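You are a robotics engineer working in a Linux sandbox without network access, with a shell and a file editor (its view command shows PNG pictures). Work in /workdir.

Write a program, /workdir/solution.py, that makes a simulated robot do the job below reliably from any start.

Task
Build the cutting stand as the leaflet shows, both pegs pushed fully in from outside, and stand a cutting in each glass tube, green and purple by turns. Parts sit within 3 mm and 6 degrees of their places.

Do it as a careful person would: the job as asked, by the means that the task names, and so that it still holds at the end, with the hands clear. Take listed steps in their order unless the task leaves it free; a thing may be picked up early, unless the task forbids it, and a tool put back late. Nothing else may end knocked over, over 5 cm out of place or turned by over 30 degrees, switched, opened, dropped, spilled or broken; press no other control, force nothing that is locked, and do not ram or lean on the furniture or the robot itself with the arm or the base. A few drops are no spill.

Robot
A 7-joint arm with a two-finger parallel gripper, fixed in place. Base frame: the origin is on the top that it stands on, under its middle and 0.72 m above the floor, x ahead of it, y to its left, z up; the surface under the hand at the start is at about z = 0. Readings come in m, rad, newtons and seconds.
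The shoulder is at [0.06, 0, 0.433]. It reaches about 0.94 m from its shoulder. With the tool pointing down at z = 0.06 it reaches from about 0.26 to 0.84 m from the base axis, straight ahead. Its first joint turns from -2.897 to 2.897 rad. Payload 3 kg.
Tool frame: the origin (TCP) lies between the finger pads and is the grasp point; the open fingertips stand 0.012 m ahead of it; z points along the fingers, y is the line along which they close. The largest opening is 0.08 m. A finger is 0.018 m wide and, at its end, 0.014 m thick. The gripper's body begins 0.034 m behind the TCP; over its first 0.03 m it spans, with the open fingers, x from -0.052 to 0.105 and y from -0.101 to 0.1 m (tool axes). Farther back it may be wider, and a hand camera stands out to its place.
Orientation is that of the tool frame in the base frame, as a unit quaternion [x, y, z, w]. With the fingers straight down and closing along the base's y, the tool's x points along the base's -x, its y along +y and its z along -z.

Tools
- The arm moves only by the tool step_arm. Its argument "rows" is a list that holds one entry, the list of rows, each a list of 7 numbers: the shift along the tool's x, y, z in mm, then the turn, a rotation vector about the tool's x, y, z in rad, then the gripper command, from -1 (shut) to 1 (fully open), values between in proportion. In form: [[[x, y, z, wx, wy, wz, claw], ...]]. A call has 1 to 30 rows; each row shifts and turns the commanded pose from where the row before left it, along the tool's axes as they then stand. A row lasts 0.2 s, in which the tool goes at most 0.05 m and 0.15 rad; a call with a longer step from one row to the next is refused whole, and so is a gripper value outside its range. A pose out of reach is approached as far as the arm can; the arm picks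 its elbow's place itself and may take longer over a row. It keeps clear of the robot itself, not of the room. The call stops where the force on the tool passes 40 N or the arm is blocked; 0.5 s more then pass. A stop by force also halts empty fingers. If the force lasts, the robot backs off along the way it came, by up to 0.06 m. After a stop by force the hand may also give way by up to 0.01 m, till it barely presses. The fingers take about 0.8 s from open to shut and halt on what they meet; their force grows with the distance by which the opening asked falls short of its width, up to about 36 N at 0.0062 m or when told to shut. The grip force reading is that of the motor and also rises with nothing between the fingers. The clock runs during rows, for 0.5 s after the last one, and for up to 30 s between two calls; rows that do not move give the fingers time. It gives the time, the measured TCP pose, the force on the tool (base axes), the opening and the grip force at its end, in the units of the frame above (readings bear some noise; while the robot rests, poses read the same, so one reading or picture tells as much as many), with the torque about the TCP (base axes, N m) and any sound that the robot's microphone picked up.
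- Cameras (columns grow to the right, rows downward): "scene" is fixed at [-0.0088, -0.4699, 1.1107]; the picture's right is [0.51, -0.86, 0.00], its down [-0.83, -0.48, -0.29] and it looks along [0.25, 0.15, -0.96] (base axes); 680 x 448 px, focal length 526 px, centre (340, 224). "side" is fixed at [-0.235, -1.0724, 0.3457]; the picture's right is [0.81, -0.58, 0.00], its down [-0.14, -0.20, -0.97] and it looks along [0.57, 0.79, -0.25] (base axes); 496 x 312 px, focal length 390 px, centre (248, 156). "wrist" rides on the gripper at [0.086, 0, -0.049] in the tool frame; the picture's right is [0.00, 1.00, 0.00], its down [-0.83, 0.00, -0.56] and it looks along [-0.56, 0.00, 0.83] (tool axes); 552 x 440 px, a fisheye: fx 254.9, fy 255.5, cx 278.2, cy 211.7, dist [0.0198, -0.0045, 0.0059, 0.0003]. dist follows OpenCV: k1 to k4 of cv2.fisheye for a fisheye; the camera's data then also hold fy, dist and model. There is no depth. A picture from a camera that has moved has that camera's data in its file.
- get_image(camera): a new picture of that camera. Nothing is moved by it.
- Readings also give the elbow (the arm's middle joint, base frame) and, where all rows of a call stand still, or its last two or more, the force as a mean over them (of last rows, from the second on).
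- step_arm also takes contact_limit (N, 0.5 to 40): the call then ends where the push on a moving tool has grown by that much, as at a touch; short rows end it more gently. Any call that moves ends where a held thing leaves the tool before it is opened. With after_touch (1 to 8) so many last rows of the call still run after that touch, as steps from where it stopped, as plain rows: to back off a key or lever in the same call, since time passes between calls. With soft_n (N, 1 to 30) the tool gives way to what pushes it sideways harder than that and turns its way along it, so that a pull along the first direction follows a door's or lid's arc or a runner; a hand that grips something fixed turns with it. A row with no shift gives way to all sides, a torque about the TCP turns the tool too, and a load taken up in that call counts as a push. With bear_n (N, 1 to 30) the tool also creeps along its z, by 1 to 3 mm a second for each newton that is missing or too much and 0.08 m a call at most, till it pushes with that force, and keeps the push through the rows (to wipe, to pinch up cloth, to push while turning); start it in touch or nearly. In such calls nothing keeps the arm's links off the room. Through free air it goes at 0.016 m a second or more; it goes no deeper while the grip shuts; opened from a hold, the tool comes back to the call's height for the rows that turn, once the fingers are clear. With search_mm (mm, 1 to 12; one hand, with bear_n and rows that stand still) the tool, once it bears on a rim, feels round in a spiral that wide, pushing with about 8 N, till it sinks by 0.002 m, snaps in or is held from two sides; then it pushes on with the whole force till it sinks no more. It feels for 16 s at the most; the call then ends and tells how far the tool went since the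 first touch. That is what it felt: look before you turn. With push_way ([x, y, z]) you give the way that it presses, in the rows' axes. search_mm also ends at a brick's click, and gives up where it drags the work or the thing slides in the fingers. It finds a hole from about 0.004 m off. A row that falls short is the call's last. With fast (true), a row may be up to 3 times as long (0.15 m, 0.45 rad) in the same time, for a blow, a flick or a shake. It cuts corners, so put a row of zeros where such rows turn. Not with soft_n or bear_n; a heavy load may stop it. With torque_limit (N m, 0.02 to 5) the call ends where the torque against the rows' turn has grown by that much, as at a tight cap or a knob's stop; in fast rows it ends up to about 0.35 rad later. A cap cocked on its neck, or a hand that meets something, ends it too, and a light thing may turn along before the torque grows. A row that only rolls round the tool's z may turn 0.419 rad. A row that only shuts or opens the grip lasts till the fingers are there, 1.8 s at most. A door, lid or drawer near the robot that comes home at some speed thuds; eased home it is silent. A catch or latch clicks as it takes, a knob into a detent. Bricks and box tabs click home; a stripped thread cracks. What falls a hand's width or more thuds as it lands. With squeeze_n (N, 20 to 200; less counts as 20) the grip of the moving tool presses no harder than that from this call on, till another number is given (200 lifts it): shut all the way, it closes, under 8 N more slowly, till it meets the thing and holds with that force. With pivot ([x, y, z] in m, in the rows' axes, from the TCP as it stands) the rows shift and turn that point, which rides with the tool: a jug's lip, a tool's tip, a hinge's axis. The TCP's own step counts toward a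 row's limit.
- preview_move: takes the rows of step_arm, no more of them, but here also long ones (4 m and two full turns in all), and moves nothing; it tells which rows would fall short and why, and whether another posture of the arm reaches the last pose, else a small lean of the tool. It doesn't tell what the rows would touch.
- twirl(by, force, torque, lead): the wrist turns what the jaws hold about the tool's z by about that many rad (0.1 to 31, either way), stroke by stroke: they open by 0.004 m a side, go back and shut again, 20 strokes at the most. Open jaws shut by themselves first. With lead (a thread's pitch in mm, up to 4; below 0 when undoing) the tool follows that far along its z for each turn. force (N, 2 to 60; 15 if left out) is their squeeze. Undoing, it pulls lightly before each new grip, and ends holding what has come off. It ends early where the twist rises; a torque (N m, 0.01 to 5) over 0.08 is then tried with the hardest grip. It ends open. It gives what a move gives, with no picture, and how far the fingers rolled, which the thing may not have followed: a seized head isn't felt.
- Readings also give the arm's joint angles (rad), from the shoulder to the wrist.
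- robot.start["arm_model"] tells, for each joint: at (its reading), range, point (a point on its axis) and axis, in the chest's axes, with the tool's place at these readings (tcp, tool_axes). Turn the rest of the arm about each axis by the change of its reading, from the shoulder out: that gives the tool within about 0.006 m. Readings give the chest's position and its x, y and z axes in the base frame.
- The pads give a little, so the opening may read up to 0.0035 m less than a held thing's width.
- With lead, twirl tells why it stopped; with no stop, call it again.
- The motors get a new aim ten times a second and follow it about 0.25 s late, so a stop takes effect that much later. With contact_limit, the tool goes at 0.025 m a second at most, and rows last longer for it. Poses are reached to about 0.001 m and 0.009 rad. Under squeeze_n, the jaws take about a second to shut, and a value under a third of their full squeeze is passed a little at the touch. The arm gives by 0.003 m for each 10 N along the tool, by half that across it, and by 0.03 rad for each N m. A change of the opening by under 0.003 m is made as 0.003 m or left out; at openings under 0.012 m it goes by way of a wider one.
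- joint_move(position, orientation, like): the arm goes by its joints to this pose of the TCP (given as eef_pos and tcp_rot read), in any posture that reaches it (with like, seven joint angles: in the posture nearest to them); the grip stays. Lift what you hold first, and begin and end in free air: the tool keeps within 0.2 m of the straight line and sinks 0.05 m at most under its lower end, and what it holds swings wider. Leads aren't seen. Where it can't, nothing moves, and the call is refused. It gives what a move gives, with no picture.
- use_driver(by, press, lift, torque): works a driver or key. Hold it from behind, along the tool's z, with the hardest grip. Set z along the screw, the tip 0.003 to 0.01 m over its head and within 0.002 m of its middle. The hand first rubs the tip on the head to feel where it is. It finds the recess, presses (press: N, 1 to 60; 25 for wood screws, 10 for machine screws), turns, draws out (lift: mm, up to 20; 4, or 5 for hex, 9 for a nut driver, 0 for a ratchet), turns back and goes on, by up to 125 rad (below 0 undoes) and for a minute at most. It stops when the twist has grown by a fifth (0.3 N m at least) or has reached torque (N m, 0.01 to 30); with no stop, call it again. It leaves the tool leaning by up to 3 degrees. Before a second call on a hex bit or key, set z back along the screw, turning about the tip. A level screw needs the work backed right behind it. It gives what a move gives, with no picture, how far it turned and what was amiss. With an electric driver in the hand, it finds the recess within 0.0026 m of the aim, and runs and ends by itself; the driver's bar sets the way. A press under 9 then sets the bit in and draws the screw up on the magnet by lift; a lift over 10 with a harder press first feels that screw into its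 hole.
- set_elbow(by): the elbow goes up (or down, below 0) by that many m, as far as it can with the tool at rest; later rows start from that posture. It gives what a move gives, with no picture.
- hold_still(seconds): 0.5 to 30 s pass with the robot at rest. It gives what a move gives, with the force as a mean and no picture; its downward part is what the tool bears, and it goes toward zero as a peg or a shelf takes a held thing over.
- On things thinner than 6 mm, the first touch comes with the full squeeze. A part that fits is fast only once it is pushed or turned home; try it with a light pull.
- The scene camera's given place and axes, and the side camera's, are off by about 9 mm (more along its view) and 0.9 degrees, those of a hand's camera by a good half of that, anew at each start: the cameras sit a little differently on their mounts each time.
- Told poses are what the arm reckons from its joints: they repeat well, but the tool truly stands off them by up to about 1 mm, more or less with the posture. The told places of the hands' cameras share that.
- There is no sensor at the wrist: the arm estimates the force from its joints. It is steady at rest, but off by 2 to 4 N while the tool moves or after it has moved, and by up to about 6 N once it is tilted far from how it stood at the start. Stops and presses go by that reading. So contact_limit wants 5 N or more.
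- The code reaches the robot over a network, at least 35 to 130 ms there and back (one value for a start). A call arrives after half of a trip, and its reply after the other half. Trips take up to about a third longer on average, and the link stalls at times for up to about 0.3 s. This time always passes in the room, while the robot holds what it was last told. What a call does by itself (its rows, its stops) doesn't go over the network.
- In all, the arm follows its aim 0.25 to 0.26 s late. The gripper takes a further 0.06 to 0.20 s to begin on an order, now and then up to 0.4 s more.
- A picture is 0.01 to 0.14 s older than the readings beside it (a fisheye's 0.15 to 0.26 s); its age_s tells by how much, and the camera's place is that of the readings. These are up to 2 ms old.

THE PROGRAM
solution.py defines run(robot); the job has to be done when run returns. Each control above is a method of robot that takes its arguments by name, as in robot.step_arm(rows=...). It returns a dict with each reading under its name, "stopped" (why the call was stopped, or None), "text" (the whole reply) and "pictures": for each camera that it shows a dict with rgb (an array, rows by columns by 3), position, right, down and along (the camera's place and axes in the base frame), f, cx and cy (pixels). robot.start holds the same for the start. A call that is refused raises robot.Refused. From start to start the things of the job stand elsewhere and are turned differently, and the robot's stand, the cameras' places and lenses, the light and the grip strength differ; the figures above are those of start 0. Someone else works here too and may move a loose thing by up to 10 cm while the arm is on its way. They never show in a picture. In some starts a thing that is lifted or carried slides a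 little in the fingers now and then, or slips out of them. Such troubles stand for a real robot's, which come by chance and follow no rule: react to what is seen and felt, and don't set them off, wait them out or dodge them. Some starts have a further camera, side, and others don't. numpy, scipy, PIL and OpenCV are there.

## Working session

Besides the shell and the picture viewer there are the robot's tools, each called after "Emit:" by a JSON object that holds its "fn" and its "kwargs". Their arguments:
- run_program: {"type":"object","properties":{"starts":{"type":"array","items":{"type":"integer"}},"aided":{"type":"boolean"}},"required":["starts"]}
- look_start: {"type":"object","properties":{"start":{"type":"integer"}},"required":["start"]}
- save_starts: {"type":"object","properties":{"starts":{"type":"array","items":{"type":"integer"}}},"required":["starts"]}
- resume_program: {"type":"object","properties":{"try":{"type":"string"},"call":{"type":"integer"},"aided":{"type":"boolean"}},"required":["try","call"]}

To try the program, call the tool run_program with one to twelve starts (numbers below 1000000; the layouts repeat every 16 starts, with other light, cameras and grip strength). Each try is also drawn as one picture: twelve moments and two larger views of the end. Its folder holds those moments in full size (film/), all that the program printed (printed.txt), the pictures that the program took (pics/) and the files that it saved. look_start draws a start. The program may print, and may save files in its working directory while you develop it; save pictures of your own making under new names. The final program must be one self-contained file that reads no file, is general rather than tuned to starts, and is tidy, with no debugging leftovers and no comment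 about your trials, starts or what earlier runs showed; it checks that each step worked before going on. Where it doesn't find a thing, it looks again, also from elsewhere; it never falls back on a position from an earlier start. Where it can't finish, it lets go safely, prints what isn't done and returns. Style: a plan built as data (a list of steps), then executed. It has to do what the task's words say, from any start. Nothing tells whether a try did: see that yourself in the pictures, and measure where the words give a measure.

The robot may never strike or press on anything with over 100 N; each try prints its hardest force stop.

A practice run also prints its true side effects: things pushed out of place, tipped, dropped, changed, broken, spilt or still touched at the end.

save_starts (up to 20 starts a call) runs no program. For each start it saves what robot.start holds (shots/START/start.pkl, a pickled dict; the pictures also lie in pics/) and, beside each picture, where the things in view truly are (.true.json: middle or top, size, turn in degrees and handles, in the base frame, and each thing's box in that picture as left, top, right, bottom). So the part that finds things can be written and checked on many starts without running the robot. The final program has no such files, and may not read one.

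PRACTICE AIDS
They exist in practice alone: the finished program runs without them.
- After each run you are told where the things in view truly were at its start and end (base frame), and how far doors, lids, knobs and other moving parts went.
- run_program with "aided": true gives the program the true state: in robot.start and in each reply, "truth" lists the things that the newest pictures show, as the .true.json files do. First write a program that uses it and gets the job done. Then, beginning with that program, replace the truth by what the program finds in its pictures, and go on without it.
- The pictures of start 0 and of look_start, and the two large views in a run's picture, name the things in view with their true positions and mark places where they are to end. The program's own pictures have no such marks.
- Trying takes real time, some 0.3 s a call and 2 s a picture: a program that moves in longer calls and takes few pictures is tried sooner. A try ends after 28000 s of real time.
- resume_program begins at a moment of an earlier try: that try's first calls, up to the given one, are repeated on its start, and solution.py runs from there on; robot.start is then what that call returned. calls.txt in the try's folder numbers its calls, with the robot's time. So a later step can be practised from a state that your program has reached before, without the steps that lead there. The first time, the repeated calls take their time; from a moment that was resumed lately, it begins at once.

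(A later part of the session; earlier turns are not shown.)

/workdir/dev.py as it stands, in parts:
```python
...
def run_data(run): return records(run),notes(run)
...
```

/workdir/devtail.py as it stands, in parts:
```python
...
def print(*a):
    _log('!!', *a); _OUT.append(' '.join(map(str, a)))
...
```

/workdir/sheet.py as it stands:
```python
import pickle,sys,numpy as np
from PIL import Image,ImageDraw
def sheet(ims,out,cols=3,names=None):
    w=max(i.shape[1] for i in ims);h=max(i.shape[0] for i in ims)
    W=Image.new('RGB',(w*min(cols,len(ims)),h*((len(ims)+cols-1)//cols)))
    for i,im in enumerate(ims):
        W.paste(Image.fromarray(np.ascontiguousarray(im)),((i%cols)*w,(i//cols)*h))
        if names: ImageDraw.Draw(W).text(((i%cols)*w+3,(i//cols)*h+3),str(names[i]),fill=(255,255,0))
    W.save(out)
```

Emit:
{"fn": "run_program", "kwargs": {"starts": [20039,20027,20032,20034,20035,20037,20040,20041,20042,20044,20045,20046]}}

```text
start 20039: the program ran to its end; ended at 1167 s after 657 calls; force stops 0; side effects: none; picture: runs/063_start20039/film.png
truly, at the start (base frame, m): cutting stand base middle [0.346, 0.054, 0.011], turned -139.0 degrees; stand end middle [0.613, 0.14, 0.067], turned -137.0 degrees; cross peg middle [0.48, 0.286, 0.015], turned 72.0 degrees; stand end middle [0.559, 0.199, 0.067], turned -137.0 degrees; cross peg middle [0.511, 0.253, 0.015], turned 72.0 degrees; lower rail middle [0.621, 0.264, 0.02], turned -47.0 degrees; top rail middle [0.685, 0.323, 0.02], turned -47.0 degrees; glass tube middle [0.194, -0.12, 0.066], turned -135.0 degrees; mint cutting middle [0.36, -0.255, 0.013], turned -139.0 degrees; glass tube middle [0.158, -0.156, 0.066], turned -135.0 degrees; inch plant cutting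 middle [0.171, -0.309, 0.086], turned -135.0 degrees; glass tube middle [0.123, -0.191, 0.066], turned -135.0 degrees; mint cutting middle [0.305, -0.313, 0.013], turned 174.0 degrees; glass tube middle [0.088, -0.226, 0.066], turned -135.0 degrees; inch plant cutting middle [0.1, -0.327, 0.013], turned 129.0 degrees; glass tube middle [0.053, -0.262, 0.066], turned -135.0 degrees
truly, at the end (base frame, m): cutting stand base middle [0.374, 0.071, 0.011], turned -115.0 degrees; stand end middle [0.424, 0.178, 0.063], turned -115.0 degrees; cross peg middle [0.323, -0.038, 0.106], turned -113.0 degrees; stand end middle [0.324, -0.036, 0.063], turned 65.0 degrees; cross peg middle [0.426, 0.18, 0.106], turned -115.0 degrees; lower rail middle [0.374, 0.071, 0.051], turned -115.0 degrees; top rail middle [0.374, 0.071, 0.093], turned -115.0 degrees; glass tube middle [0.374, 0.071, 0.075], turned -112.0 degrees; mint cutting middle [0.338, 0.001, 0.102], turned -145.0 degrees; glass tube middle [0.339, -0.002, 0.075], turned -175.0 degrees; inch plant cutting middle [0.388, 0.108, 0.102], turned -38.0 degrees; glass tube middle [0.356, 0.035, 0.075], turned -146.0 degrees; mint cutting middle [0.374, 0.067, 0.102], turned 164.0 degrees; glass tube middle [0.408, 0.143, 0.075], turned 66.0 degrees; inch plant cutting middle [0.358, 0.03, 0.102], turned -162.0 degrees; glass tube middle [0.391, 0.107, 0.075], turned -56.0 degrees
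2 messages; last: purple cutting in tube 4: the purple cutting isn't where it was | The stand is built, with a cutting in each tube. real 1799

start 20027: the program ran to its end; ended at 1195 s after 686 calls; force stops 0; side effects: none; picture: runs/063_start20027/film.png
truly, at the start (base frame, m): cutting stand base middle [0.319, 0.381, 0.011], turned 86.0 degrees; stand end middle [0.198, 0.142, 0.067], turned 85.0 degrees; cross peg middle [0.394, 0.122, 0.015], turned -66.0 degrees; stand end middle [0.278, 0.134, 0.067], turned 85.0 degrees; cross peg middle [0.35, 0.126, 0.015], turned -66.0 degrees; lower rail middle [0.274, 0.044, 0.02], turned 175.0 degrees; top rail middle [0.266, -0.043, 0.02], turned 175.0 degrees; glass tube middle [0.336, 0.591, 0.066], turned 92.0 degrees; mint cutting middle [0.219, 0.587, 0.086], turned 92.0 degrees; glass tube middle [0.334, 0.641, 0.066], turned 92.0 degrees; inch plant cutting middle [0.213, 0.736, 0.086], turned 92.0 degrees; glass tube middle [0.332, 0.691, 0.066], turned 92.0 degrees; mint cutting middle [0.217, 0.637, 0.086], turned 92.0 degrees; glass tube middle [0.33, 0.741, 0.066], turned 92.0 degrees; inch plant cutting middle [0.291, 0.772, 0.012], turned 177.0 degrees; glass tube middle [0.329, 0.791, 0.066], turned 92.0 degrees
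truly, at the end (base frame, m): cutting stand base middle [0.314, 0.339, 0.011], turned 104.0 degrees; stand end middle [0.342, 0.224, 0.063], turned 104.0 degrees; cross peg middle [0.343, 0.222, 0.106], turned -75.0 degrees; stand end middle [0.286, 0.454, 0.063], turned 104.0 degrees; cross peg middle [0.286, 0.456, 0.106], turned -80.0 degrees; lower rail middle [0.314, 0.339, 0.051], turned -76.0 degrees; top rail middle [0.314, 0.339, 0.093], turned -76.0 degrees; glass tube middle [0.294, 0.416, 0.075], turned -151.0 degrees; mint cutting middle [0.292, 0.414, 0.102], turned -95.0 degrees; glass tube middle [0.304, 0.377, 0.075], turned -75.0 degrees; inch plant cutting middle [0.302, 0.374, 0.102], turned 175.0 degrees; glass tube middle [0.315, 0.338, 0.075], turned -106.0 degrees; mint cutting middle [0.312, 0.336, 0.102], turned -179.0 degrees; glass tube middle [0.323, 0.3, 0.075], turned 32.0 degrees; inch plant cutting middle [0.327, 0.299, 0.102], turned -91.0 degrees; glass tube middle [0.333, 0.26, 0.075], turned -76.0 degrees
1 messages; last: The stand is built, with a cutting in each tube. real 1816

start 20032: the program ran to its end; ended at 1154 s after 681 calls; force stops 0; side effects: none; picture: runs/063_start20032/film.png
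truly, at the start (base frame, m): cutting stand base middle [0.212, -0.216, 0.011], turned -61.0 degrees; stand end middle [0.382, 0.046, 0.067], turned -90.0 degrees; cross peg middle [0.185, 0.048, 0.015], turned 119.0 degrees; stand end middle [0.302, 0.046, 0.067], turned -90.0 degrees; cross peg middle [0.23, 0.048, 0.015], turned 119.0 degrees; lower rail middle [0.298, 0.136, 0.02], turned 0.0 degrees; top rail middle [0.298, 0.223, 0.02], turned 0.0 degrees; glass tube middle [0.215, -0.44, 0.066], turned -90.0 degrees; mint cutting middle [0.332, -0.44, 0.086], turned -90.0 degrees; glass tube middle [0.215, -0.49, 0.066], turned -90.0 degrees; inch plant cutting middle [0.436, -0.568, 0.013], turned -71.0 degrees; glass tube middle [0.215, -0.54, 0.066], turned -90.0 degrees; mint cutting middle [0.332, -0.49, 0.086], turned -90.0 degrees; glass tube middle [0.215, -0.59, 0.066], turned -90.0 degrees; inch plant cutting middle [0.24, -0.696, 0.008], turned 79.0 degrees; glass tube middle [0.215, -0.64, 0.066], turned -90.0 degrees
truly, at the end (base frame, m): cutting stand base middle [0.29, -0.169, 0.011], turned -91.0 degrees; stand end middle [0.288, -0.287, 0.063], turned -91.0 degrees; cross peg middle [0.288, -0.289, 0.106], turned -89.0 degrees; stand end middle [0.293, -0.051, 0.063], turned -91.0 degrees; cross peg middle [0.293, -0.048, 0.106], turned 89.0 degrees; lower rail middle [0.29, -0.168, 0.051], turned -91.0 degrees; top rail middle [0.291, -0.168, 0.093], turned -91.0 degrees; glass tube middle [0.29, -0.209, 0.075], turned 43.0 degrees; mint cutting middle [0.292, -0.251, 0.102], turned 85.0 degrees; glass tube middle [0.29, -0.168, 0.075], turned -40.0 degrees; inch plant cutting middle [0.286, -0.209, 0.102], turned 62.0 degrees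; glass tube middle [0.29, -0.249, 0.075], turned -84.0 degrees; mint cutting middle [0.297, -0.174, 0.102], turned -119.0 degrees; glass tube middle [0.292, -0.089, 0.075], turned 119.0 degrees; inch plant cutting middle [0.295, -0.127, 0.102], turned -96.0 degrees; glass tube middle [0.291, -0.128, 0.075], turned 148.0 degrees
1 messages; last: The stand is built, with a cutting in each tube. real 1876

start 20034: the program ran to its end; ended at 1371 s after 803 calls; force stops 0; side effects: none; picture: runs/063_start20034/film.png
truly, at the start (base frame, m): cutting stand base middle [0.241, -0.281, 0.011], turned -89.0 degrees; stand end middle [0.365, -0.058, 0.067], turned -88.0 degrees; cross peg middle [0.168, -0.065, 0.015], turned 122.0 degrees; stand end middle [0.285, -0.061, 0.067], turned -88.0 degrees; cross peg middle [0.213, -0.063, 0.015], turned 122.0 degrees; lower rail middle [0.277, 0.028, 0.02], turned 2.0 degrees; top rail middle [0.273, 0.115, 0.02], turned 2.0 degrees; glass tube middle [0.22, -0.56, 0.066], turned -93.0 degrees; mint cutting middle [0.308, -0.546, 0.013], turned 121.0 degrees; glass tube middle [0.217, -0.61, 0.066], turned -93.0 degrees; inch plant cutting middle [0.28, -0.743, 0.012], turned -5.0 degrees; glass tube middle [0.214, -0.66, 0.066], turned -93.0 degrees; mint cutting middle [0.334, -0.617, 0.086], turned -93.0 degrees; glass tube middle [0.211, -0.71, 0.066], turned -93.0 degrees; inch plant cutting middle [0.383, -0.792, 0.013], turned 152.0 degrees; glass tube middle [0.208, -0.76, 0.066], turned -93.0 degrees
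truly, at the end (base frame, m): cutting stand base middle [0.262, -0.261, 0.011], turned -101.0 degrees; stand end middle [0.241, -0.376, 0.063], turned -101.0 degrees; cross peg middle [0.24, -0.379, 0.106], turned 64.0 degrees; stand end middle [0.284, -0.144, 0.063], turned -101.0 degrees; cross peg middle [0.285, -0.142, 0.106], turned 79.0 degrees; lower rail middle [0.263, -0.26, 0.051], turned -101.0 degrees; top rail middle [0.263, -0.26, 0.093], turned -101.0 degrees; glass tube middle [0.27, -0.22, 0.075], turned 79.0 degrees; mint cutting middle [0.276, -0.178, 0.102], turned -112.0 degrees; glass tube middle [0.262, -0.26, 0.075], turned 65.0 degrees; inch plant cutting middle [0.259, -0.3, 0.102], turned 48.0 degrees; glass tube middle [0.248, -0.339, 0.075], turned -100.0 degrees; mint cutting middle [0.251, -0.341, 0.102], turned 79.0 degrees; glass tube middle [0.256, -0.299, 0.075], turned 79.0 degrees; inch plant cutting middle [0.268, -0.223, 0.102], turned -129.0 degrees; glass tube middle [0.278, -0.181, 0.075], turned -41.0 degrees
3 messages; last: green cutting in tube 5: the green cutting slipped out of the fingers | The stand is built, with a cutting in each tube. real 1978

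start 20035: the program ran to its end; ended at 1195 s after 665 calls; force stops 0; side effects: none; picture: runs/063_start20035/film.png
truly, at the start (base frame, m): cutting stand base middle [0.35, 0.313, 0.011], turned 85.0 degrees; stand end middle [0.223, 0.087, 0.067], turned 91.0 degrees; cross peg middle [0.42, 0.088, 0.015], turned -60.0 degrees; stand end middle [0.303, 0.088, 0.067], turned 91.0 degrees; cross peg middle [0.375, 0.088, 0.015], turned -60.0 degrees; lower rail middle [0.309, -0.002, 0.02], turned -179.0 degrees; top rail middle [0.31, -0.089, 0.02], turned -179.0 degrees; glass tube middle [0.335, 0.54, 0.066], turned 90.0 degrees; mint cutting middle [0.212, 0.497, 0.011], turned 85.0 degrees; glass tube middle [0.335, 0.59, 0.066], turned 90.0 degrees; inch plant cutting middle [0.218, 0.692, 0.086], turned 94.0 degrees; glass tube middle [0.335, 0.64, 0.066], turned 90.0 degrees; mint cutting middle [0.194, 0.625, 0.05], turned -165.0 degrees; glass tube middle [0.335, 0.69, 0.066], turned 90.0 degrees; inch plant cutting middle [0.14, 0.829, 0.008], turned -63.0 degrees; glass tube middle [0.335, 0.74, 0.066], turned 90.0 degrees
truly, at the end (base frame, m): cutting stand base middle [0.348, 0.301, 0.011], turned 85.0 degrees; stand end middle [0.338, 0.183, 0.063], turned 85.0 degrees; cross peg middle [0.338, 0.181, 0.106], turned -95.0 degrees; stand end middle [0.359, 0.418, 0.063], turned -95.0 degrees; cross peg middle [0.36, 0.421, 0.106], turned 94.0 degrees; lower rail middle [0.349, 0.301, 0.051], turned -95.0 degrees; top rail middle [0.349, 0.301, 0.093], turned -95.0 degrees; glass tube middle [0.353, 0.34, 0.075], turned 37.0 degrees; mint cutting middle [0.344, 0.295, 0.102], turned 147.0 degrees; glass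 tube middle [0.355, 0.38, 0.075], turned 11.0 degrees; inch plant cutting middle [0.352, 0.342, 0.102], turned 170.0 degrees; glass tube middle [0.346, 0.26, 0.075], turned 39.0 degrees; mint cutting middle [0.358, 0.383, 0.102], turned -109.0 degrees; glass tube middle [0.349, 0.3, 0.075], turned -169.0 degrees; inch plant cutting middle [0.348, 0.257, 0.102], turned -140.0 degrees; glass tube middle [0.343, 0.22, 0.075], turned -21.0 degrees
1 messages; last: The stand is built, with a cutting in each tube. real 1834

start 20037: the program ran to its end; ended at 985 s after 572 calls; force stops 0; side effects: none; picture: runs/063_start20037/film.png
truly, at the start (base frame, m): cutting stand base middle [0.409, -0.316, 0.011], turned -1.0 degrees; stand end middle [0.187, -0.194, 0.067], turned 1.0 degrees; cross peg middle [0.189, -0.391, 0.015], turned -150.0 degrees; stand end middle [0.188, -0.274, 0.067], turned 1.0 degrees; cross peg middle [0.188, -0.346, 0.015], turned -150.0 degrees; lower rail middle [0.098, -0.281, 0.02], turned 91.0 degrees; top rail middle [0.011, -0.282, 0.02], turned 91.0 degrees; glass tube middle [0.64, -0.335, 0.066], turned 0.0 degrees; mint cutting middle [0.59, -0.231, 0.014], turned 22.0 degrees; glass tube middle [0.69, -0.335, 0.066], turned 0.0 degrees; inch plant cutting middle [0.789, -0.218, 0.086], turned 0.0 degrees; glass tube middle [0.74, -0.335, 0.066], turned 0.0 degrees; mint cutting middle [0.639, -0.135, 0.014], turned -106.0 degrees; glass tube middle [0.79, -0.335, 0.066], turned 0.0 degrees; inch plant cutting middle [0.839, -0.218, 0.086], turned 0.0 degrees; glass tube middle [0.84, -0.335, 0.066], turned 0.0 degrees
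truly, at the end (base frame, m): cutting stand base middle [0.403, -0.316, 0.011], turned -2.0 degrees; stand end middle [0.284, -0.314, 0.063], turned -1.0 degrees; cross peg middle [0.282, -0.314, 0.106], turned -158.0 degrees; stand end middle [0.52, -0.32, 0.063], turned -1.0 degrees; cross peg middle [0.523, -0.32, 0.106], turned -165.0 degrees; lower rail middle [0.402, -0.317, 0.051], turned 178.0 degrees; top rail middle [0.402, -0.317, 0.093], turned 178.0 degrees; glass tube middle [0.402, -0.316, 0.075], turned -62.0 degrees; mint cutting middle [0.481, -0.314, 0.102], turned 64.0 degrees; glass tube middle [0.482, -0.318, 0.075], turned -75.0 degrees; inch plant cutting middle [0.444, -0.32, 0.102], turned 29.0 degrees; glass tube middle [0.442, -0.317, 0.075], turned 29.0 degrees; mint cutting middle [0.322, -0.321, 0.102], turned 177.0 degrees; glass tube middle [0.362, -0.315, 0.075], turned -2.0 degrees; inch plant cutting middle [0.365, -0.316, 0.102], turned 31.0 degrees; glass tube middle [0.321, -0.315, 0.075], turned 53.0 degrees
1 messages; last: The stand is built, with a cutting in each tube. real 1561

start 20040: the program ran to its end; ended at 1341 s after 730 calls; force stops 0; side effects: none; picture: runs/063_start20040/film.png
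truly, at the start (base frame, m): cutting stand base middle [0.22, -0.108, 0.011], turned -103.0 degrees; stand end middle [0.352, 0.122, 0.067], turned -86.0 degrees; cross peg middle [0.156, 0.11, 0.015], turned 123.0 degrees; stand end middle [0.272, 0.117, 0.067], turned -86.0 degrees; cross peg middle [0.201, 0.113, 0.015], turned 123.0 degrees; lower rail middle [0.262, 0.206, 0.02], turned 4.0 degrees; top rail middle [0.256, 0.293, 0.02], turned 4.0 degrees; glass tube middle [0.215, -0.34, 0.066], turned -90.0 degrees; mint cutting middle [0.315, -0.283, 0.01], turned -68.0 degrees; glass tube middle [0.215, -0.39, 0.066], turned -90.0 degrees; inch plant cutting middle [0.332, -0.49, 0.086], turned -90.0 degrees; glass tube middle [0.215, -0.44, 0.066], turned -90.0 degrees; mint cutting middle [0.448, -0.414, 0.014], turned 142.0 degrees; glass tube middle [0.215, -0.49, 0.066], turned -90.0 degrees; inch plant cutting middle [0.363, -0.581, 0.013], turned 107.0 degrees; glass tube middle [0.215, -0.54, 0.066], turned -90.0 degrees
truly, at the end (base frame, m): cutting stand base middle [0.312, -0.096, 0.011], turned -97.0 degrees; stand end middle [0.297, -0.213, 0.063], turned 83.0 degrees; cross peg middle [0.297, -0.215, 0.106], turned -98.0 degrees; stand end middle [0.328, 0.021, 0.063], turned -97.0 degrees; cross peg middle [0.328, 0.024, 0.106], turned 80.0 degrees; lower rail middle [0.312, -0.096, 0.051], turned -98.0 degrees; top rail middle [0.313, -0.096, 0.093], turned 82.0 degrees; glass tube middle [0.312, -0.096, 0.075], turned 48.0 degrees; mint cutting middle [0.327, -0.015, 0.102], turned -129.0 degrees; glass tube middle [0.317, -0.055, 0.075], turned 171.0 degrees; inch plant cutting middle [0.301, -0.134, 0.102], turned 37.0 degrees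; glass tube middle [0.306, -0.135, 0.075], turned 47.0 degrees; mint cutting middle [0.308, -0.096, 0.102], turned -134.0 degrees; glass tube middle [0.322, -0.016, 0.075], turned -22.0 degrees; inch plant cutting middle [0.315, -0.057, 0.102], turned -113.0 degrees; glass tube middle [0.301, -0.176, 0.075], turned -98.0 degrees
2 messages; last: green cutting in tube 5: the green cutting isn't where it was | The stand is built, with a cutting in each tube. real 2040

start 20041: the program ran to its end; ended at 1050 s after 617 calls; force stops 0; side effects: none; picture: runs/063_start20041/film.png
truly, at the start (base frame, m): cutting stand base middle [0.339, 0.368, 0.011], turned 106.0 degrees; stand end middle [0.2, 0.138, 0.067], turned 94.0 degrees; cross peg middle [0.396, 0.149, 0.015], turned -57.0 degrees; stand end middle [0.279, 0.143, 0.067], turned 94.0 degrees; cross peg middle [0.351, 0.147, 0.015], turned -57.0 degrees; lower rail middle [0.29, 0.054, 0.02], turned -176.0 degrees; top rail middle [0.296, -0.033, 0.02], turned -176.0 degrees; glass tube middle [0.335, 0.59, 0.066], turned 90.0 degrees; mint cutting middle [0.22, 0.553, 0.011], turned 76.0 degrees; glass tube middle [0.335, 0.64, 0.066], turned 90.0 degrees; inch plant cutting middle [0.221, 0.738, 0.086], turned 91.0 degrees; glass tube middle [0.335, 0.69, 0.066], turned 90.0 degrees; mint cutting middle [0.132, 0.661, 0.013], turned 131.0 degrees; glass tube middle [0.335, 0.74, 0.066], turned 90.0 degrees; inch plant cutting middle [0.267, 0.789, 0.039], turned -163.0 degrees; glass tube middle [0.335, 0.79, 0.066], turned 90.0 degrees
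truly, at the end (base frame, m): cutting stand base middle [0.339, 0.369, 0.011], turned 106.0 degrees; stand end middle [0.371, 0.255, 0.063], turned 106.0 degrees; cross peg middle [0.371, 0.252, 0.106], turned -75.0 degrees; stand end middle [0.307, 0.482, 0.063], turned 106.0 degrees; cross peg middle [0.306, 0.484, 0.106], turned 127.0 degrees; lower rail middle [0.338, 0.368, 0.051], turned -74.0 degrees; top rail middle [0.338, 0.368, 0.093], turned 106.0 degrees; glass tube middle [0.317, 0.445, 0.075], turned 120.0 degrees; mint cutting middle [0.359, 0.295, 0.102], turned 121.0 degrees; glass tube middle [0.339, 0.368, 0.075], turned -14.0 degrees; inch plant cutting middle [0.328, 0.41, 0.102], turned 148.0 degrees; glass tube middle [0.328, 0.407, 0.075], turned -89.0 degrees; mint cutting middle [0.343, 0.368, 0.102], turned -135.0 degrees; glass tube middle [0.349, 0.33, 0.075], turned 35.0 degrees; inch plant cutting middle [0.349, 0.333, 0.102], turned 108.0 degrees; glass tube middle [0.361, 0.292, 0.075], turned 140.0 degrees
2 messages; last: top rail on the ends: the top rail slipped out of the fingers | The stand is built, with a cutting in each tube. real 1611

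start 20042: the program ran to its end; ended at 1297 s after 739 calls; force stops 0; side effects: cs cutting0 broken; cs cutting3 broken; picture: runs/063_start20042/film.png
truly, at the start (base frame, m): cutting stand base middle [0.4, -0.342, 0.011], turned 3.0 degrees; stand end middle [0.195, -0.185, 0.067], turned 0.0 degrees; cross peg middle [0.194, -0.382, 0.015], turned -150.0 degrees; stand end middle [0.195, -0.265, 0.067], turned 0.0 degrees; cross peg middle [0.194, -0.337, 0.015], turned -150.0 degrees; lower rail middle [0.105, -0.27, 0.02], turned 90.0 degrees; top rail middle [0.018, -0.27, 0.02], turned 90.0 degrees; glass tube middle [0.654, -0.341, 0.066], turned 2.0 degrees; mint cutting middle [0.609, -0.167, 0.013], turned -121.0 degrees; glass tube middle [0.704, -0.339, 0.066], turned 2.0 degrees; inch plant cutting middle [0.79, -0.117, 0.01], turned -73.0 degrees; glass tube middle [0.754, -0.337, 0.066], turned 2.0 degrees; mint cutting middle [0.699, -0.222, 0.086], turned 2.0 degrees; glass tube middle [0.804, -0.335, 0.066], turned 2.0 degrees; inch plant cutting middle [0.886, -0.23, 0.013], turned -45.0 degrees; glass tube middle [0.853, -0.333, 0.066], turned 2.0 degrees
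truly, at the end (base frame, m): cutting stand base middle [0.397, -0.342, 0.011], turned 4.0 degrees; stand end middle [0.28, -0.349, 0.063], turned 4.0 degrees; cross peg middle [0.276, -0.349, 0.106], turned -175.0 degrees; stand end middle [0.515, -0.335, 0.063], turned -176.0 degrees; cross peg middle [0.518, -0.335, 0.106], turned 4.0 degrees; lower rail middle [0.397, -0.342, 0.051], turned -177.0 degrees; top rail middle [0.398, -0.342, 0.093], turned -177.0 degrees; glass tube middle [0.358, -0.344, 0.075], turned 63.0 degrees; mint cutting middle [0.321, -0.348, 0.102], turned -5.0 degrees; glass tube middle [0.477, -0.338, 0.075], turned 114.0 degrees; inch plant cutting middle [0.434, -0.341, 0.102], turned 10.0 degrees; glass tube middle [0.437, -0.34, 0.075], turned -146.0 degrees; mint cutting middle [0.473, -0.34, 0.102], turned 175.0 degrees; glass tube middle [0.397, -0.342, 0.075], turned 50.0 degrees; inch plant cutting middle [0.362, -0.342, 0.102], turned 87.0 degrees; glass tube middle [0.318, -0.346, 0.075], turned 34.0 degrees
4 messages; last: purple cutting in tube 4: the part in the hand was lost on the way | The stand is built, with a cutting in each tube. real 1928

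start 20044: the program ran to its end; ended at 2191 s after 1317 calls; force stops 0; side effects: none; picture: runs/063_start20044/film.png
truly, at the start (base frame, m): cutting stand base middle [0.328, 0.378, 0.011], turned 76.0 degrees; stand end middle [0.218, 0.131, 0.067], turned 85.0 degrees; cross peg middle [0.414, 0.115, 0.015], turned -65.0 degrees; stand end middle [0.297, 0.125, 0.067], turned 85.0 degrees; cross peg middle [0.369, 0.118, 0.015], turned -65.0 degrees; lower rail middle [0.295, 0.035, 0.02], turned 175.0 degrees; top rail middle [0.288, -0.052, 0.02], turned 175.0 degrees; glass tube middle [0.335, 0.59, 0.066], turned 90.0 degrees; mint cutting middle [0.131, 0.464, 0.009], turned 136.0 degrees; glass tube middle [0.335, 0.64, 0.066], turned 90.0 degrees; inch plant cutting middle [0.143, 0.683, 0.027], turned 169.0 degrees; glass tube middle [0.335, 0.69, 0.066], turned 90.0 degrees; mint cutting middle [0.132, 0.669, 0.013], turned 129.0 degrees; glass tube middle [0.335, 0.74, 0.066], turned 90.0 degrees; inch plant cutting middle [0.178, 0.84, 0.013], turned -50.0 degrees; glass tube middle [0.335, 0.79, 0.066], turned 90.0 degrees
truly, at the end (base frame, m): cutting stand base middle [0.34, 0.352, 0.011], turned 69.0 degrees; stand end middle [0.299, 0.241, 0.063], turned 69.0 degrees; cross peg middle [0.298, 0.239, 0.106], turned -110.0 degrees; stand end middle [0.381, 0.462, 0.063], turned 69.0 degrees; cross peg middle [0.382, 0.465, 0.106], turned -121.0 degrees; lower rail middle [0.34, 0.352, 0.051], turned 69.0 degrees; top rail middle [0.34, 0.352, 0.093], turned -110.0 degrees; glass tube middle [0.369, 0.427, 0.075], turned -5.0 degrees; mint cutting middle [0.343, 0.348, 0.102], turned 177.0 degrees; glass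 tube middle [0.341, 0.352, 0.075], turned 129.0 degrees; inch plant cutting middle [0.324, 0.312, 0.102], turned 46.0 degrees; glass tube middle [0.354, 0.389, 0.075], turned 10.0 degrees; mint cutting middle [0.31, 0.279, 0.102], turned -94.0 degrees; glass tube middle [0.327, 0.315, 0.075], turned -4.0 degrees; inch plant cutting middle [0.104, 0.888, 0.009], turned 101.0 degrees; glass tube middle [0.312, 0.278, 0.075], turned -111.0 degrees
8 messages; last: purple cutting in tube 2: the purple cutting can't be brought to its place | Not done: purple cutting in tube 2; board back in its place real 2785

start 20045: the program ran to its end; ended at 1237 s after 724 calls; force stops 0; side effects: cs cutting1 broken; cs cutting3 broken; cs cutting4 broken; picture: runs/063_start20045/film.png
truly, at the start (base frame, m): cutting stand base middle [0.341, 0.35, 0.011], turned 90.0 degrees; stand end middle [0.194, 0.112, 0.067], turned 93.0 degrees; cross peg middle [0.391, 0.121, 0.015], turned -58.0 degrees; stand end middle [0.274, 0.116, 0.067], turned 93.0 degrees; cross peg middle [0.346, 0.118, 0.015], turned -58.0 degrees; lower rail middle [0.283, 0.026, 0.02], turned -177.0 degrees; top rail middle [0.287, -0.061, 0.02], turned -177.0 degrees; glass tube middle [0.335, 0.59, 0.066], turned 90.0 degrees; mint cutting middle [0.242, 0.573, 0.013], turned -23.0 degrees; glass tube middle [0.335, 0.64, 0.066], turned 90.0 degrees; inch plant cutting middle [0.127, 0.76, 0.012], turned -166.0 degrees; glass tube middle [0.335, 0.69, 0.066], turned 90.0 degrees; mint cutting middle [0.131, 0.606, 0.014], turned -19.0 degrees; glass tube middle [0.335, 0.74, 0.066], turned 90.0 degrees; inch plant cutting middle [0.23, 0.819, 0.013], turned 39.0 degrees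; glass tube middle [0.335, 0.79, 0.066], turned 90.0 degrees
truly, at the end (base frame, m): cutting stand base middle [0.341, 0.351, 0.011], turned 90.0 degrees; stand end middle [0.34, 0.233, 0.063], turned 90.0 degrees; cross peg middle [0.34, 0.231, 0.106], turned -73.0 degrees; stand end middle [0.342, 0.469, 0.063], turned 90.0 degrees; cross peg middle [0.342, 0.471, 0.106], turned -107.0 degrees; lower rail middle [0.341, 0.351, 0.051], turned -90.0 degrees; top rail middle [0.341, 0.351, 0.093], turned -90.0 degrees; glass tube middle [0.342, 0.391, 0.075], turned -165.0 degrees; mint cutting middle [0.346, 0.429, 0.102], turned -79.0 degrees; glass tube middle [0.341, 0.351, 0.075], turned -15.0 degrees; inch plant cutting middle [0.345, 0.388, 0.102], turned 68.0 degrees; glass tube middle [0.342, 0.432, 0.075], turned 15.0 degrees; mint cutting middle [0.343, 0.274, 0.102], turned -98.0 degrees; glass tube middle [0.341, 0.311, 0.075], turned 60.0 degrees; inch plant cutting middle [0.338, 0.312, 0.102], turned -167.0 degrees; glass tube middle [0.341, 0.27, 0.075], turned -61.0 degrees
2 messages; last: purple cutting in tube 4: the purple cutting is hard to get at | The stand is built, with a cutting in each tube. real 1797

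start 20046: the program ran to its end; ended at 1364 s after 747 calls; force stops 0; side effects: none; picture: runs/063_start20046/film.png
truly, at the start (base frame, m): cutting stand base middle [0.337, 0.39, 0.011], turned 65.0 degrees; stand end middle [0.227, 0.131, 0.067], turned 85.0 degrees; cross peg middle [0.423, 0.112, 0.015], turned -66.0 degrees; stand end middle [0.306, 0.124, 0.067], turned 85.0 degrees; cross peg middle [0.378, 0.116, 0.015], turned -66.0 degrees; lower rail middle [0.303, 0.034, 0.02], turned 175.0 degrees; top rail middle [0.295, -0.053, 0.02], turned 175.0 degrees; glass tube middle [0.335, 0.59, 0.066], turned 90.0 degrees; mint cutting middle [0.213, 0.55, 0.013], turned 81.0 degrees; glass tube middle [0.335, 0.64, 0.066], turned 90.0 degrees; inch plant cutting middle [0.218, 0.74, 0.086], turned 90.0 degrees; glass tube middle [0.335, 0.69, 0.066], turned 90.0 degrees; mint cutting middle [0.218, 0.64, 0.086], turned 90.0 degrees; glass tube middle [0.335, 0.74, 0.066], turned 90.0 degrees; inch plant cutting middle [0.05, 0.758, 0.008], turned -125.0 degrees; glass tube middle [0.335, 0.79, 0.066], turned 90.0 degrees
truly, at the end (base frame, m): cutting stand base middle [0.341, 0.398, 0.011], turned 66.0 degrees; stand end middle [0.292, 0.291, 0.063], turned 66.0 degrees; cross peg middle [0.291, 0.289, 0.106], turned -111.0 degrees; stand end middle [0.389, 0.506, 0.063], turned -114.0 degrees; cross peg middle [0.39, 0.508, 0.106], turned 66.0 degrees; lower rail middle [0.34, 0.398, 0.051], turned -114.0 degrees; top rail middle [0.34, 0.398, 0.093], turned -114.0 degrees; glass tube middle [0.372, 0.471, 0.075], turned 50.0 degrees; mint cutting middle [0.301, 0.323, 0.102], turned 101.0 degrees; glass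 tube middle [0.357, 0.435, 0.075], turned -144.0 degrees; inch plant cutting middle [0.359, 0.431, 0.102], turned -180.0 degrees; glass tube middle [0.339, 0.398, 0.075], turned 177.0 degrees; mint cutting middle [0.369, 0.473, 0.102], turned 133.0 degrees; glass tube middle [0.323, 0.362, 0.075], turned 97.0 degrees; inch plant cutting middle [0.32, 0.363, 0.102], turned 133.0 degrees; glass tube middle [0.307, 0.325, 0.075], turned 95.0 degrees
2 messages; last: tube 5 in the stand: the tube doesn't go in | The stand is built, with a cutting in each tube. real 2117
```

```bash
cd /workdir && cat > t79.py <<'E'
from dev import *
import glob,sys
for run in sorted(glob.glob('runs/%s_*'%sys.argv[1])):
    L,N=run_data(run[5:]); out=[]
    for n,(name,kw,r) in enumerate(L):
        if name=='step_arm' and not isinstance(r,str) and 'squeeze_n' in kw and -0.99<kw['rows'][0][0][6]<-0.85:
            nx=next(L[m][2] for m in range(n+1,n+9) if L[m][0]=='step_arm' and not isinstance(L[m][2],str))
            out.append(f"{n}:{L[n-1][2].get('width')*1e3:.0f}>{r['width']*1e3:.1f}/{r['grasp_force']:.0f}({r['time_s']-L[n-1][2]['time_s']:.1f}){'*'*bool(r['stopped'])}>{nx['width']*1e3:.1f}/{nx['grasp_force']:.0f}")
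    print(run[9:],' '.join(out))
E
./py t79.py 063; grep -h '!!' runs/063_start2004[245]/log.txt
```

```text
start20027 388:16>4.4/6(1.7)>4.2/6 430:10>4.6/7(1.3)>4.3/6 466:16>4.1/6(1.5)>4.1/6 503:16>4.4/6(1.7)>4.2/6 575:16>4.2/6(1.4)>4.1/6 610:16>4.1/6(1.4)>4.0/5
start20032 460:16>4.3/10(1.4)>4.0/8 501:16>4.0/8(1.4)>3.6/7 541:16>4.3/9(1.3)>4.0/9 582:16>4.0/9(1.4)>3.6/7 619:16>4.3/10(1.3)>4.0/9
start20034 456:16>4.7/7(1.8)>4.3/6 501:16>4.3/7(1.3)>4.3/6 537:10>4.0/6(1.4)>3.7/5 574:16>4.3/6(1.3)>4.0/6 615:10>4.3/6(1.4)>4.0/6 662:10>4.0/6(1.3)>4.0/5 698:16>4.0/5(1.3)>4.0/5 738:16>4.3/6(1.3)>4.0/5
start20035 361:16>4.3/8(1.4)>3.9/6 399:16>4.3/7(1.3)>4.3/7 439:10>4.3/7(1.3)>3.9/6 475:16>3.9/7(1.4)>3.9/7 511:16>3.9/6(1.4)>3.9/6 572:10>4.3/7(1.3)>4.3/6 607:16>4.3/7(1.4)>4.3/7
start20037 363:16>4.4/6(1.4)>4.1/6 402:16>4.4/6(1.4)>4.1/6 440:16>4.4/6(1.4)>4.1/6 475:16>4.4/6(1.5)>4.1/6 511:16>4.4/6(1.5)>4.1/6
start20039 385:16>4.1/8(1.4)>3.7/7 422:16>4.1/8(1.3)>3.7/7 458:16>4.1/8(1.6)>3.7/7 496:10>4.4/9(1.4)>4.1/8 552:16>4.1/8(1.4)>3.7/7 587:16>4.1/8(1.4)>3.7/7
start20040 427:16>4.0/8(1.4)>3.8/7 463:16>4.3/8(1.3)>4.2/8 504:16>4.2/7(1.4)>3.7/6 539:16>4.2/8(1.5)>4.2/8 576:16>4.0/7(1.3)>3.8/7 613:10>4.2/8(1.7)>4.2/8 667:16>3.8/7(1.4)>3.8/7
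start20041 370:16>4.4/10(1.3)>4.0/9 409:16>4.4/10(1.4)>4.0/9 446:16>3.8/8(1.4)>3.6/8 482:16>4.2/9(1.4)>4.0/8 518:10>4.4/10(1.4)>3.6/8 553:16>3.8/8(1.3)>3.8/8
start20042 346:16>4.3/9(1.4)>4.1/7 385:16>3.8/7(1.4)>3.8/4 422:16>4.3/9(1.3)>4.1/7 492:16>4.1/8(1.3)>2.3/36 564:16>3.8/7(1.4)>3.8/6 618:16>4.1/7(1.4)>3.8/6 658:16>1.7/37(1.5)*>1.7/36
start20044 399:16>4.3/5(1.3)>4.1/4 458:16>4.5/6(1.4)>4.2/6 494:16>4.3/6(1.5)>4.1/5 529:10>4.3/5(1.3)>4.3/5 565:16>4.3/5(1.3)>4.1/5 595:16>4.3/6(1.5)>4.3/5
start20045 342:16>3.8/6(1.3)>4.0/4 378:10>4.2/8(1.4)>3.8/6 416:16>3.2/4(1.5)>3.2/4 454:16>4.2/8(1.4)>3.8/7 495:10>4.0/7(1.4)>3.8/7 531:16>4.2/8(1.3)>4.0/8 598:10>4.0/8(1.4)>3.8/7 637:16>1.9/36(2.1)*>1.5/37
start20046 420:16>4.4/6(1.5)>4.2/5 458:10>4.6/6(1.4)>4.4/5 497:16>4.2/6(1.5)>4.0/5 535:16>4.4/7(1.5)>4.2/5 571:10>4.2/5(1.4)>4.2/5 607:16>4.4/5(1.4)>4.2/5 643:10>4.4/6(1.4)>4.2/6 680:16>4.2/5(1.5)>4.0/5
!! purple cutting in tube 4: the purple cutting doesn't go all the way down
!! green cutting in tube 5: the green cutting isn't where it was
!! purple cutting in tube 4: the part in the hand was lost on the way
!! The stand is built, with a cutting in each tube.
!! lower rail on the ends: the lower rail slipped out of the fingers
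!! purple cutting in tube 2: the purple cutting isn't where it was
!! green cutting in tube 5: the part in the hand was lost on the way
!! purple cutting in tube 2: the green cutting slipped out of the fingers
!! purple cutting in tube 2: the purple cutting can't be brought to its place
!! purple cutting in tube 2: the purple cutting can't be brought to its place
!! purple cutting in tube 2: the purple cutting can't be brought to its place
!! Not done: purple cutting in tube 2; board back in its place
!! purple cutting in tube 4: the purple cutting is hard to get at
!! The stand is built, with a cutting in each tube.
```

```bash
cd /workdir && cat > t80.py <<'E'
from dev import *
import glob,sys
run=sys.argv[1]; L,N=run_data(run)
for rng in sys.argv[2:]:
    a,b=map(int,rng.split('-'))
    for n in range(a,b+1):
        name,kw,r=L[n]
        if name=='get_image' or isinstance(r,str): continue
        c=kw['rows'][0][0][6] if 'rows' in kw else None
        print(n,name,len(kw['rows'][0]) if 'rows' in kw else '', None if c is None else round((c+1)*40,2),{k:v for k,v in kw.items() if k not in('rows','position','orientation','like')},'t',r['time_s'],'w',round(r['width']*1e3,1),'F',r['grasp_force'],r['force'],np.round(np.array(r['eef_pos'])*1e3),(r['stopped'] or '')[:70])
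    print()
E
./py t80.py 063_start20042 485-497 652-662 384-392; ./py t80.py 063_start20045 631-640 340-346 414-420; cat runs/063_start20045/printed.txt | tail -5
```

```text
485 step_arm 3 0.0 {'squeeze_n': 200} t 852.1 w 0.0 F 27.7 [-2.3, -1.1, 0.6] [ 805. -145.  106.] 
486 joint_move  None {} t 853.6 w 0.0 F 27.4 [-1.9, -1.6, 0.6] [ 806. -200.  226.] 
487 joint_move  None {} t 855.2 w 0.0 F 27.6 [-0.6, -1.3, 0.8] [ 833. -195.   85.] 
488 step_arm 3 16.0 {} t 856.5 w 15.9 F 0.0 [-0.4, -1.5, 0.9] [ 833. -195.   85.] 
490 step_arm 8 16.0 {'contact_limit': 10} t 860.0 w 15.9 F 0.0 [-1.2, -1.3, 1.2] [ 847. -201.   33.] 
491 step_arm 6 16.0 {'contact_limit': 10} t 861.8 w 15.9 F 0.1 [-1.4, -0.9, 1.2] [ 849. -201.   28.] 
492 step_arm 3 2.98 {'squeeze_n': 200} t 863.1 w 4.1 F 7.8 [-1.1, -1.0, 1.7] [ 849. -201.   28.] 
493 step_arm 6 2.98 {'contact_limit': 10} t 865.4 w 2.3 F 35.9 [-1.8, -1.5, 0.2] [ 849. -201.   71.] stopped in row 4: the held thing left the tool; the commanded pose is 
494 step_arm 3 2.98 {'contact_limit': 20} t 866.6 w 2.0 F 36.2 [-1.1, -0.9, 0.9] [ 849. -201.   76.] 
495 step_arm 7 2.98 {'contact_limit': 10} t 869.5 w 1.7 F 35.9 [-1.4, -1.4, 0.9] [ 848. -202.  126.] 
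496 joint_move  None {} t 876.1 w 1.7 F 36.1 [-1.7, -3.3, -0.1] [ 351. -351.  437.] 
497 joint_move  None {} t 877.3 w 1.7 F 36.1 [-2.5, -3.2, 0.2] [ 351. -352.  287.] 

652 joint_move  None {} t 1144.5 w 0.0 F 27.9 [-1.4, -1.0, 0.7] [ 328. -202.  140.] 
653 joint_move  None {} t 1145.7 w 0.0 F 27.7 [-0.9, 0.2, 0.6] [ 328. -202.   78.] 
654 step_arm 3 16.0 {} t 1147.0 w 15.9 F 0.0 [-0.8, 0.1, 0.6] [ 328. -202.   79.] 
656 step_arm 8 16.0 {'contact_limit': 10} t 1150.5 w 15.9 F 0.0 [-1.7, -0.7, 0.8] [ 334. -217.   27.] 
657 step_arm 6 16.0 {'contact_limit': 10} t 1152.3 w 15.9 F 0.1 [-2.3, 0.0, 1.6] [ 335. -219.   22.] 
658 step_arm 3 2.98 {'squeeze_n': 200} t 1153.8 w 1.7 F 36.8 [-2.4, -0.3, 2.6] [ 335. -219.   23.] stopped in row 3: the held thing left the tool; the commanded pose is 
659 step_arm 4 2.98 {'contact_limit': 10} t 1155.3 w 1.7 F 35.5 [-1.4, -0.4, 0.5] [ 335. -218.   34.] 
660 step_arm 7 2.98 {'contact_limit': 10} t 1158.2 w 1.7 F 35.7 [-1.4, 0.0, 0.6] [ 335. -219.   85.] 
661 joint_move  None {} t 1160.6 w 1.7 F 36.5 [-2.0, -1.9, -0.1] [584. -87. 329.] 
662 joint_move  None {} t 1164.1 w 1.7 F 36.3 [-2.5, 0.9, 0.0] [ 330. -225.  139.] 

384 step_arm 6 16.0 {'contact_limit': 10} t 670.3 w 15.9 F 0.0 [-1.6, 0.0, -1.0] [ 800. -115.   22.] 
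385 step_arm 3 2.98 {'squeeze_n': 200} t 671.7 w 3.8 F 7.2 [-1.7, 0.1, -1.1] [ 800. -115.   22.] 
386 step_arm 5 2.98 {'contact_limit': 10} t 674.0 w 3.8 F 4.3 [-2.1, -1.5, -1.1] [ 799. -114.   48.] stopped in row 5: the held thing left the tool; the commanded pose is 
387 step_arm 3 2.98 {'contact_limit': 20} t 675.2 w 4.1 F 4.9 [-2.5, -1.3, -1.0] [ 799. -114.   48.] 
388 step_arm 7 2.98 {'contact_limit': 10} t 678.1 w 4.1 F 5.3 [-1.7, 0.7, -0.1] [ 798. -114.   98.] 
389 joint_move  None {} t 679.6 w 4.1 F 5.2 [-1.5, -1.8, 0.2] [ 798. -113.  358.] 
390 joint_move  None {} t 685.2 w 4.1 F 5.4 [-2.4, -3.0, 0.0] [ 432. -347.  312.] 
391 step_arm 1 2.98 {} t 686.0 w 4.1 F 5.1 [-2.1, -2.7, 0.1] [ 432. -347.  312.] 

631 joint_move  None {} t 1077.0 w 0.0 F 25.4 [1.7, 1.0, -0.4] [492. 410. 374.] 
632 joint_move  None {} t 1082.8 w 0.0 F 25.5 [0.1, -1.5, 0.0] [476. 328.  79.] 
633 step_arm 3 16.0 {} t 1084.2 w 16.0 F 0.1 [0.0, -1.4, -0.8] [476. 329.  79.] 
635 step_arm 8 16.0 {'contact_limit': 10} t 1087.7 w 16.0 F 0.1 [0.4, 0.1, 0.3] [479. 339.  24.] 
636 step_arm 6 16.0 {'contact_limit': 10} t 1089.4 w 16.0 F 0.0 [-0.6, 0.1, 1.0] [481. 341.  20.] 
637 step_arm 3 2.98 {'squeeze_n': 200} t 1091.5 w 1.9 F 36.1 [0.7, -0.8, 2.9] [480. 341.  22.] stopped in row 3: the held thing left the tool; the commanded pose is 
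638 step_arm 5 2.98 {'contact_limit': 10} t 1093.5 w 1.5 F 37.0 [-0.4, 0.0, -2.3] [481. 341.  47.] 
639 step_arm 7 2.98 {'contact_limit': 10} t 1096.4 w 1.5 F 36.7 [-0.5, -0.9, -0.1] [480. 341.  97.] 
640 joint_move  None {} t 1098.8 w 1.5 F 36.4 [1.8, -0.5, -0.2] [398. 359. 487.] 

340 step_arm 8 16.0 {'contact_limit': 10} t 564.5 w 16.0 F 0.2 [-0.7, -0.4, 0.1] [227. 538.  29.] 
341 step_arm 6 16.0 {'contact_limit': 10} t 566.2 w 16.0 F 0.1 [-1.3, 1.3, -0.6] [228. 539.  26.] 
342 step_arm 3 2.98 {'squeeze_n': 200} t 567.5 w 3.8 F 6.5 [-1.3, 1.3, -0.5] [228. 539.  26.] 
343 step_arm 6 2.98 {'contact_limit': 10} t 570.4 w 4.0 F 4.4 [-0.1, 0.0, -1.1] [229. 539.  73.] 
344 step_arm 7 2.98 {'contact_limit': 10} t 573.4 w 4.0 F 4.1 [-0.9, 0.8, -1.5] [229. 540. 123.] 
345 joint_move  None {} t 576.3 w 4.0 F 4.2 [-2.5, 0.3, 0.5] [308. 572. 336.] 
346 joint_move  None {} t 578.2 w 4.0 F 4.3 [-1.2, 0.2, 1.2] [342. 441. 288.] 

414 step_arm 8 16.0 {'contact_limit': 10} t 697.2 w 16.0 F 0.0 [0.1, 0.2, 1.5] [501. 269.  25.] 
415 step_arm 6 16.0 {'contact_limit': 10} t 699.0 w 16.0 F 0.1 [-0.4, 0.4, 1.3] [502. 270.  20.] 
416 step_arm 3 2.98 {'squeeze_n': 200} t 700.5 w 3.2 F 4.3 [-0.5, 0.3, 1.2] [502. 270.  20.] 
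417 step_arm 5 2.98 {'contact_limit': 10} t 701.3 w 3.2 F 4.0 [0.2, -0.4, -1.3] [501. 270.  29.] stopped in row 2: the held thing left the tool; the commanded pose is 
418 step_arm 4 2.98 {'contact_limit': 20} t 702.9 w 2.9 F 3.2 [-0.5, -0.2, -0.4] [501. 270.  46.] 
419 step_arm 7 2.98 {'contact_limit': 10} t 705.9 w 2.9 F 3.8 [0.8, 1.3, -0.2] [501. 269.  96.] 
420 joint_move  None {} t 708.2 w 2.9 F 3.5 [-0.5, 1.9, -0.1] [439. 340. 446.] 

2 messages; last: purple cutting in tube 4: the purple cutting is hard to get at | The stand is built, with a cutting in each tube. real 1797
```

```bash
cd /workdir && cat > t81.py <<'E'
from dev import *
import glob,sys
for run in sorted(glob.glob('runs/%s_*'%sys.argv[1])):
    L,N=run_data(run[5:]); out=[]; last=None
    for n,(name,kw,r) in enumerate(L):
        if name=='get_image' or isinstance(r,str) or name=='start': continue
        if 'rows' in kw: last=(kw['rows'][0][0][6]+1)*40
        if last is not None and 1<last<5 and r['grasp_force']>12: out.append(f"{n}:{r['width']*1e3:.1f}/{r['grasp_force']:.0f}")
    print(run[9:],' '.join(out))
E
./py t81.py 063; ./py t81.py 054; ./py t81.py 035; ./py t81.py 031
```

```text
start20027 
start20032 
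start20034 
start20035 
start20037 
start20039 
start20040 
start20041 
start20042 493:2.3/36 494:2.0/36 495:1.7/36 496:1.7/36 497:1.7/36 498:1.7/36 500:1.7/36 501:1.7/36 503:1.7/36 505:1.7/36 507:1.7/36 508:1.7/36 509:1.7/36 510:1.7/36 511:1.7/36 512:1.7/36 513:1.7/36 515:1.7/36 516:1.4/36 579:2.3/36 580:2.0/36 582:2.0/36 584:2.0/36 585:2.0/36 587:2.0/36 588:2.0/36 620:2.6/36 621:2.0/36 622:1.7/36 623:1.7/36 624:1.7/36 626:1.7/36 627:1.7/36 629:1.7/36 631:1.7/36 658:1.7/37 659:1.7/36 660:1.7/36 661:1.7/36 662:1.7/36 663:1.7/36 664:1.4/37 665:1.4/36 667:1.4/36 668:1.4/36 670:1.4/36 672:1.4/36 673:1.4/36
start20044 
start20045 380:2.3/37 381:1.9/37 382:1.5/38 383:1.5/37 384:1.5/37 386:1.5/37 387:1.5/37 456:2.3/37 457:1.7/37 458:1.5/37 459:1.5/37 460:1.5/37 462:1.5/37 463:1.5/37 465:1.5/37 467:1.5/37 600:2.3/37 601:1.7/37 602:1.5/37 603:1.5/37 604:1.5/37 606:1.5/37 607:1.5/37 637:1.9/36 638:1.5/37 639:1.5/37 640:1.5/36 641:1.5/37 642:1.5/37 644:1.5/37 645:1.5/37 647:1.5/36 649:1.5/37 651:1.5/37 653:1.5/37 654:1.5/37 655:1.5/37
start20046 
start20000 
start20001 
start20004 
start20006 
start20011 607:2.5/29 608:2.2/28 609:2.2/28 610:2.2/28 611:2.2/28 612:2.2/28 614:2.2/28 615:2.2/29
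start20013 
start20018 
start20021 
start20023 
start20028 
start20030 
start20031 
start10009 
start1043 
start11004 399:3.5/13 400:3.5/14 401:3.5/13 402:3.5/14 403:3.5/14 404:3.5/13 406:3.5/14 407:3.5/13 409:3.5/13 410:3.5/14 412:3.5/13 414:3.5/13 415:3.5/13 417:3.5/14 419:3.5/13 420:3.5/14 422:3.5/14 424:3.8/14 425:3.8/14 427:3.5/13 429:3.5/13 430:3.5/13 432:3.5/13 434:3.8/14 435:3.8/14 437:3.8/14 438:3.8/13 439:3.8/13 440:3.8/13 442:3.8/13 443:3.8/13
start12014 
start2018 
start3014 390:3.8/12 391:3.8/13 392:3.8/13 393:3.8/13 394:3.8/13 396:3.8/12 397:3.8/13 399:3.8/12 401:3.8/13 426:2.2/41 625:3.6/13 626:4.0/14 627:3.6/12 628:3.6/13 629:3.6/13 630:3.6/13 631:3.6/13 633:3.6/13 634:3.6/13 724:3.4/13 725:3.4/12 727:3.4/12 731:3.4/12
start4007 
start5002 
start6015 
start7011 
start8005 367:3.7/13 368:3.7/12 369:3.7/12 370:3.7/12 371:3.7/13 372:3.7/13 374:3.7/13 375:3.7/13 377:3.7/13 379:3.7/13 401:3.6/13 402:3.6/14 403:3.6/13 404:3.6/14 405:3.6/14 406:3.6/13 408:3.6/13 409:3.6/14 411:3.6/13 413:3.6/13 511:3.4/15
start9000 
start16 
start24 
start28 
start33 
start36 427:4.1/12
start37 
start41 
start43 
start45 
start46 
```

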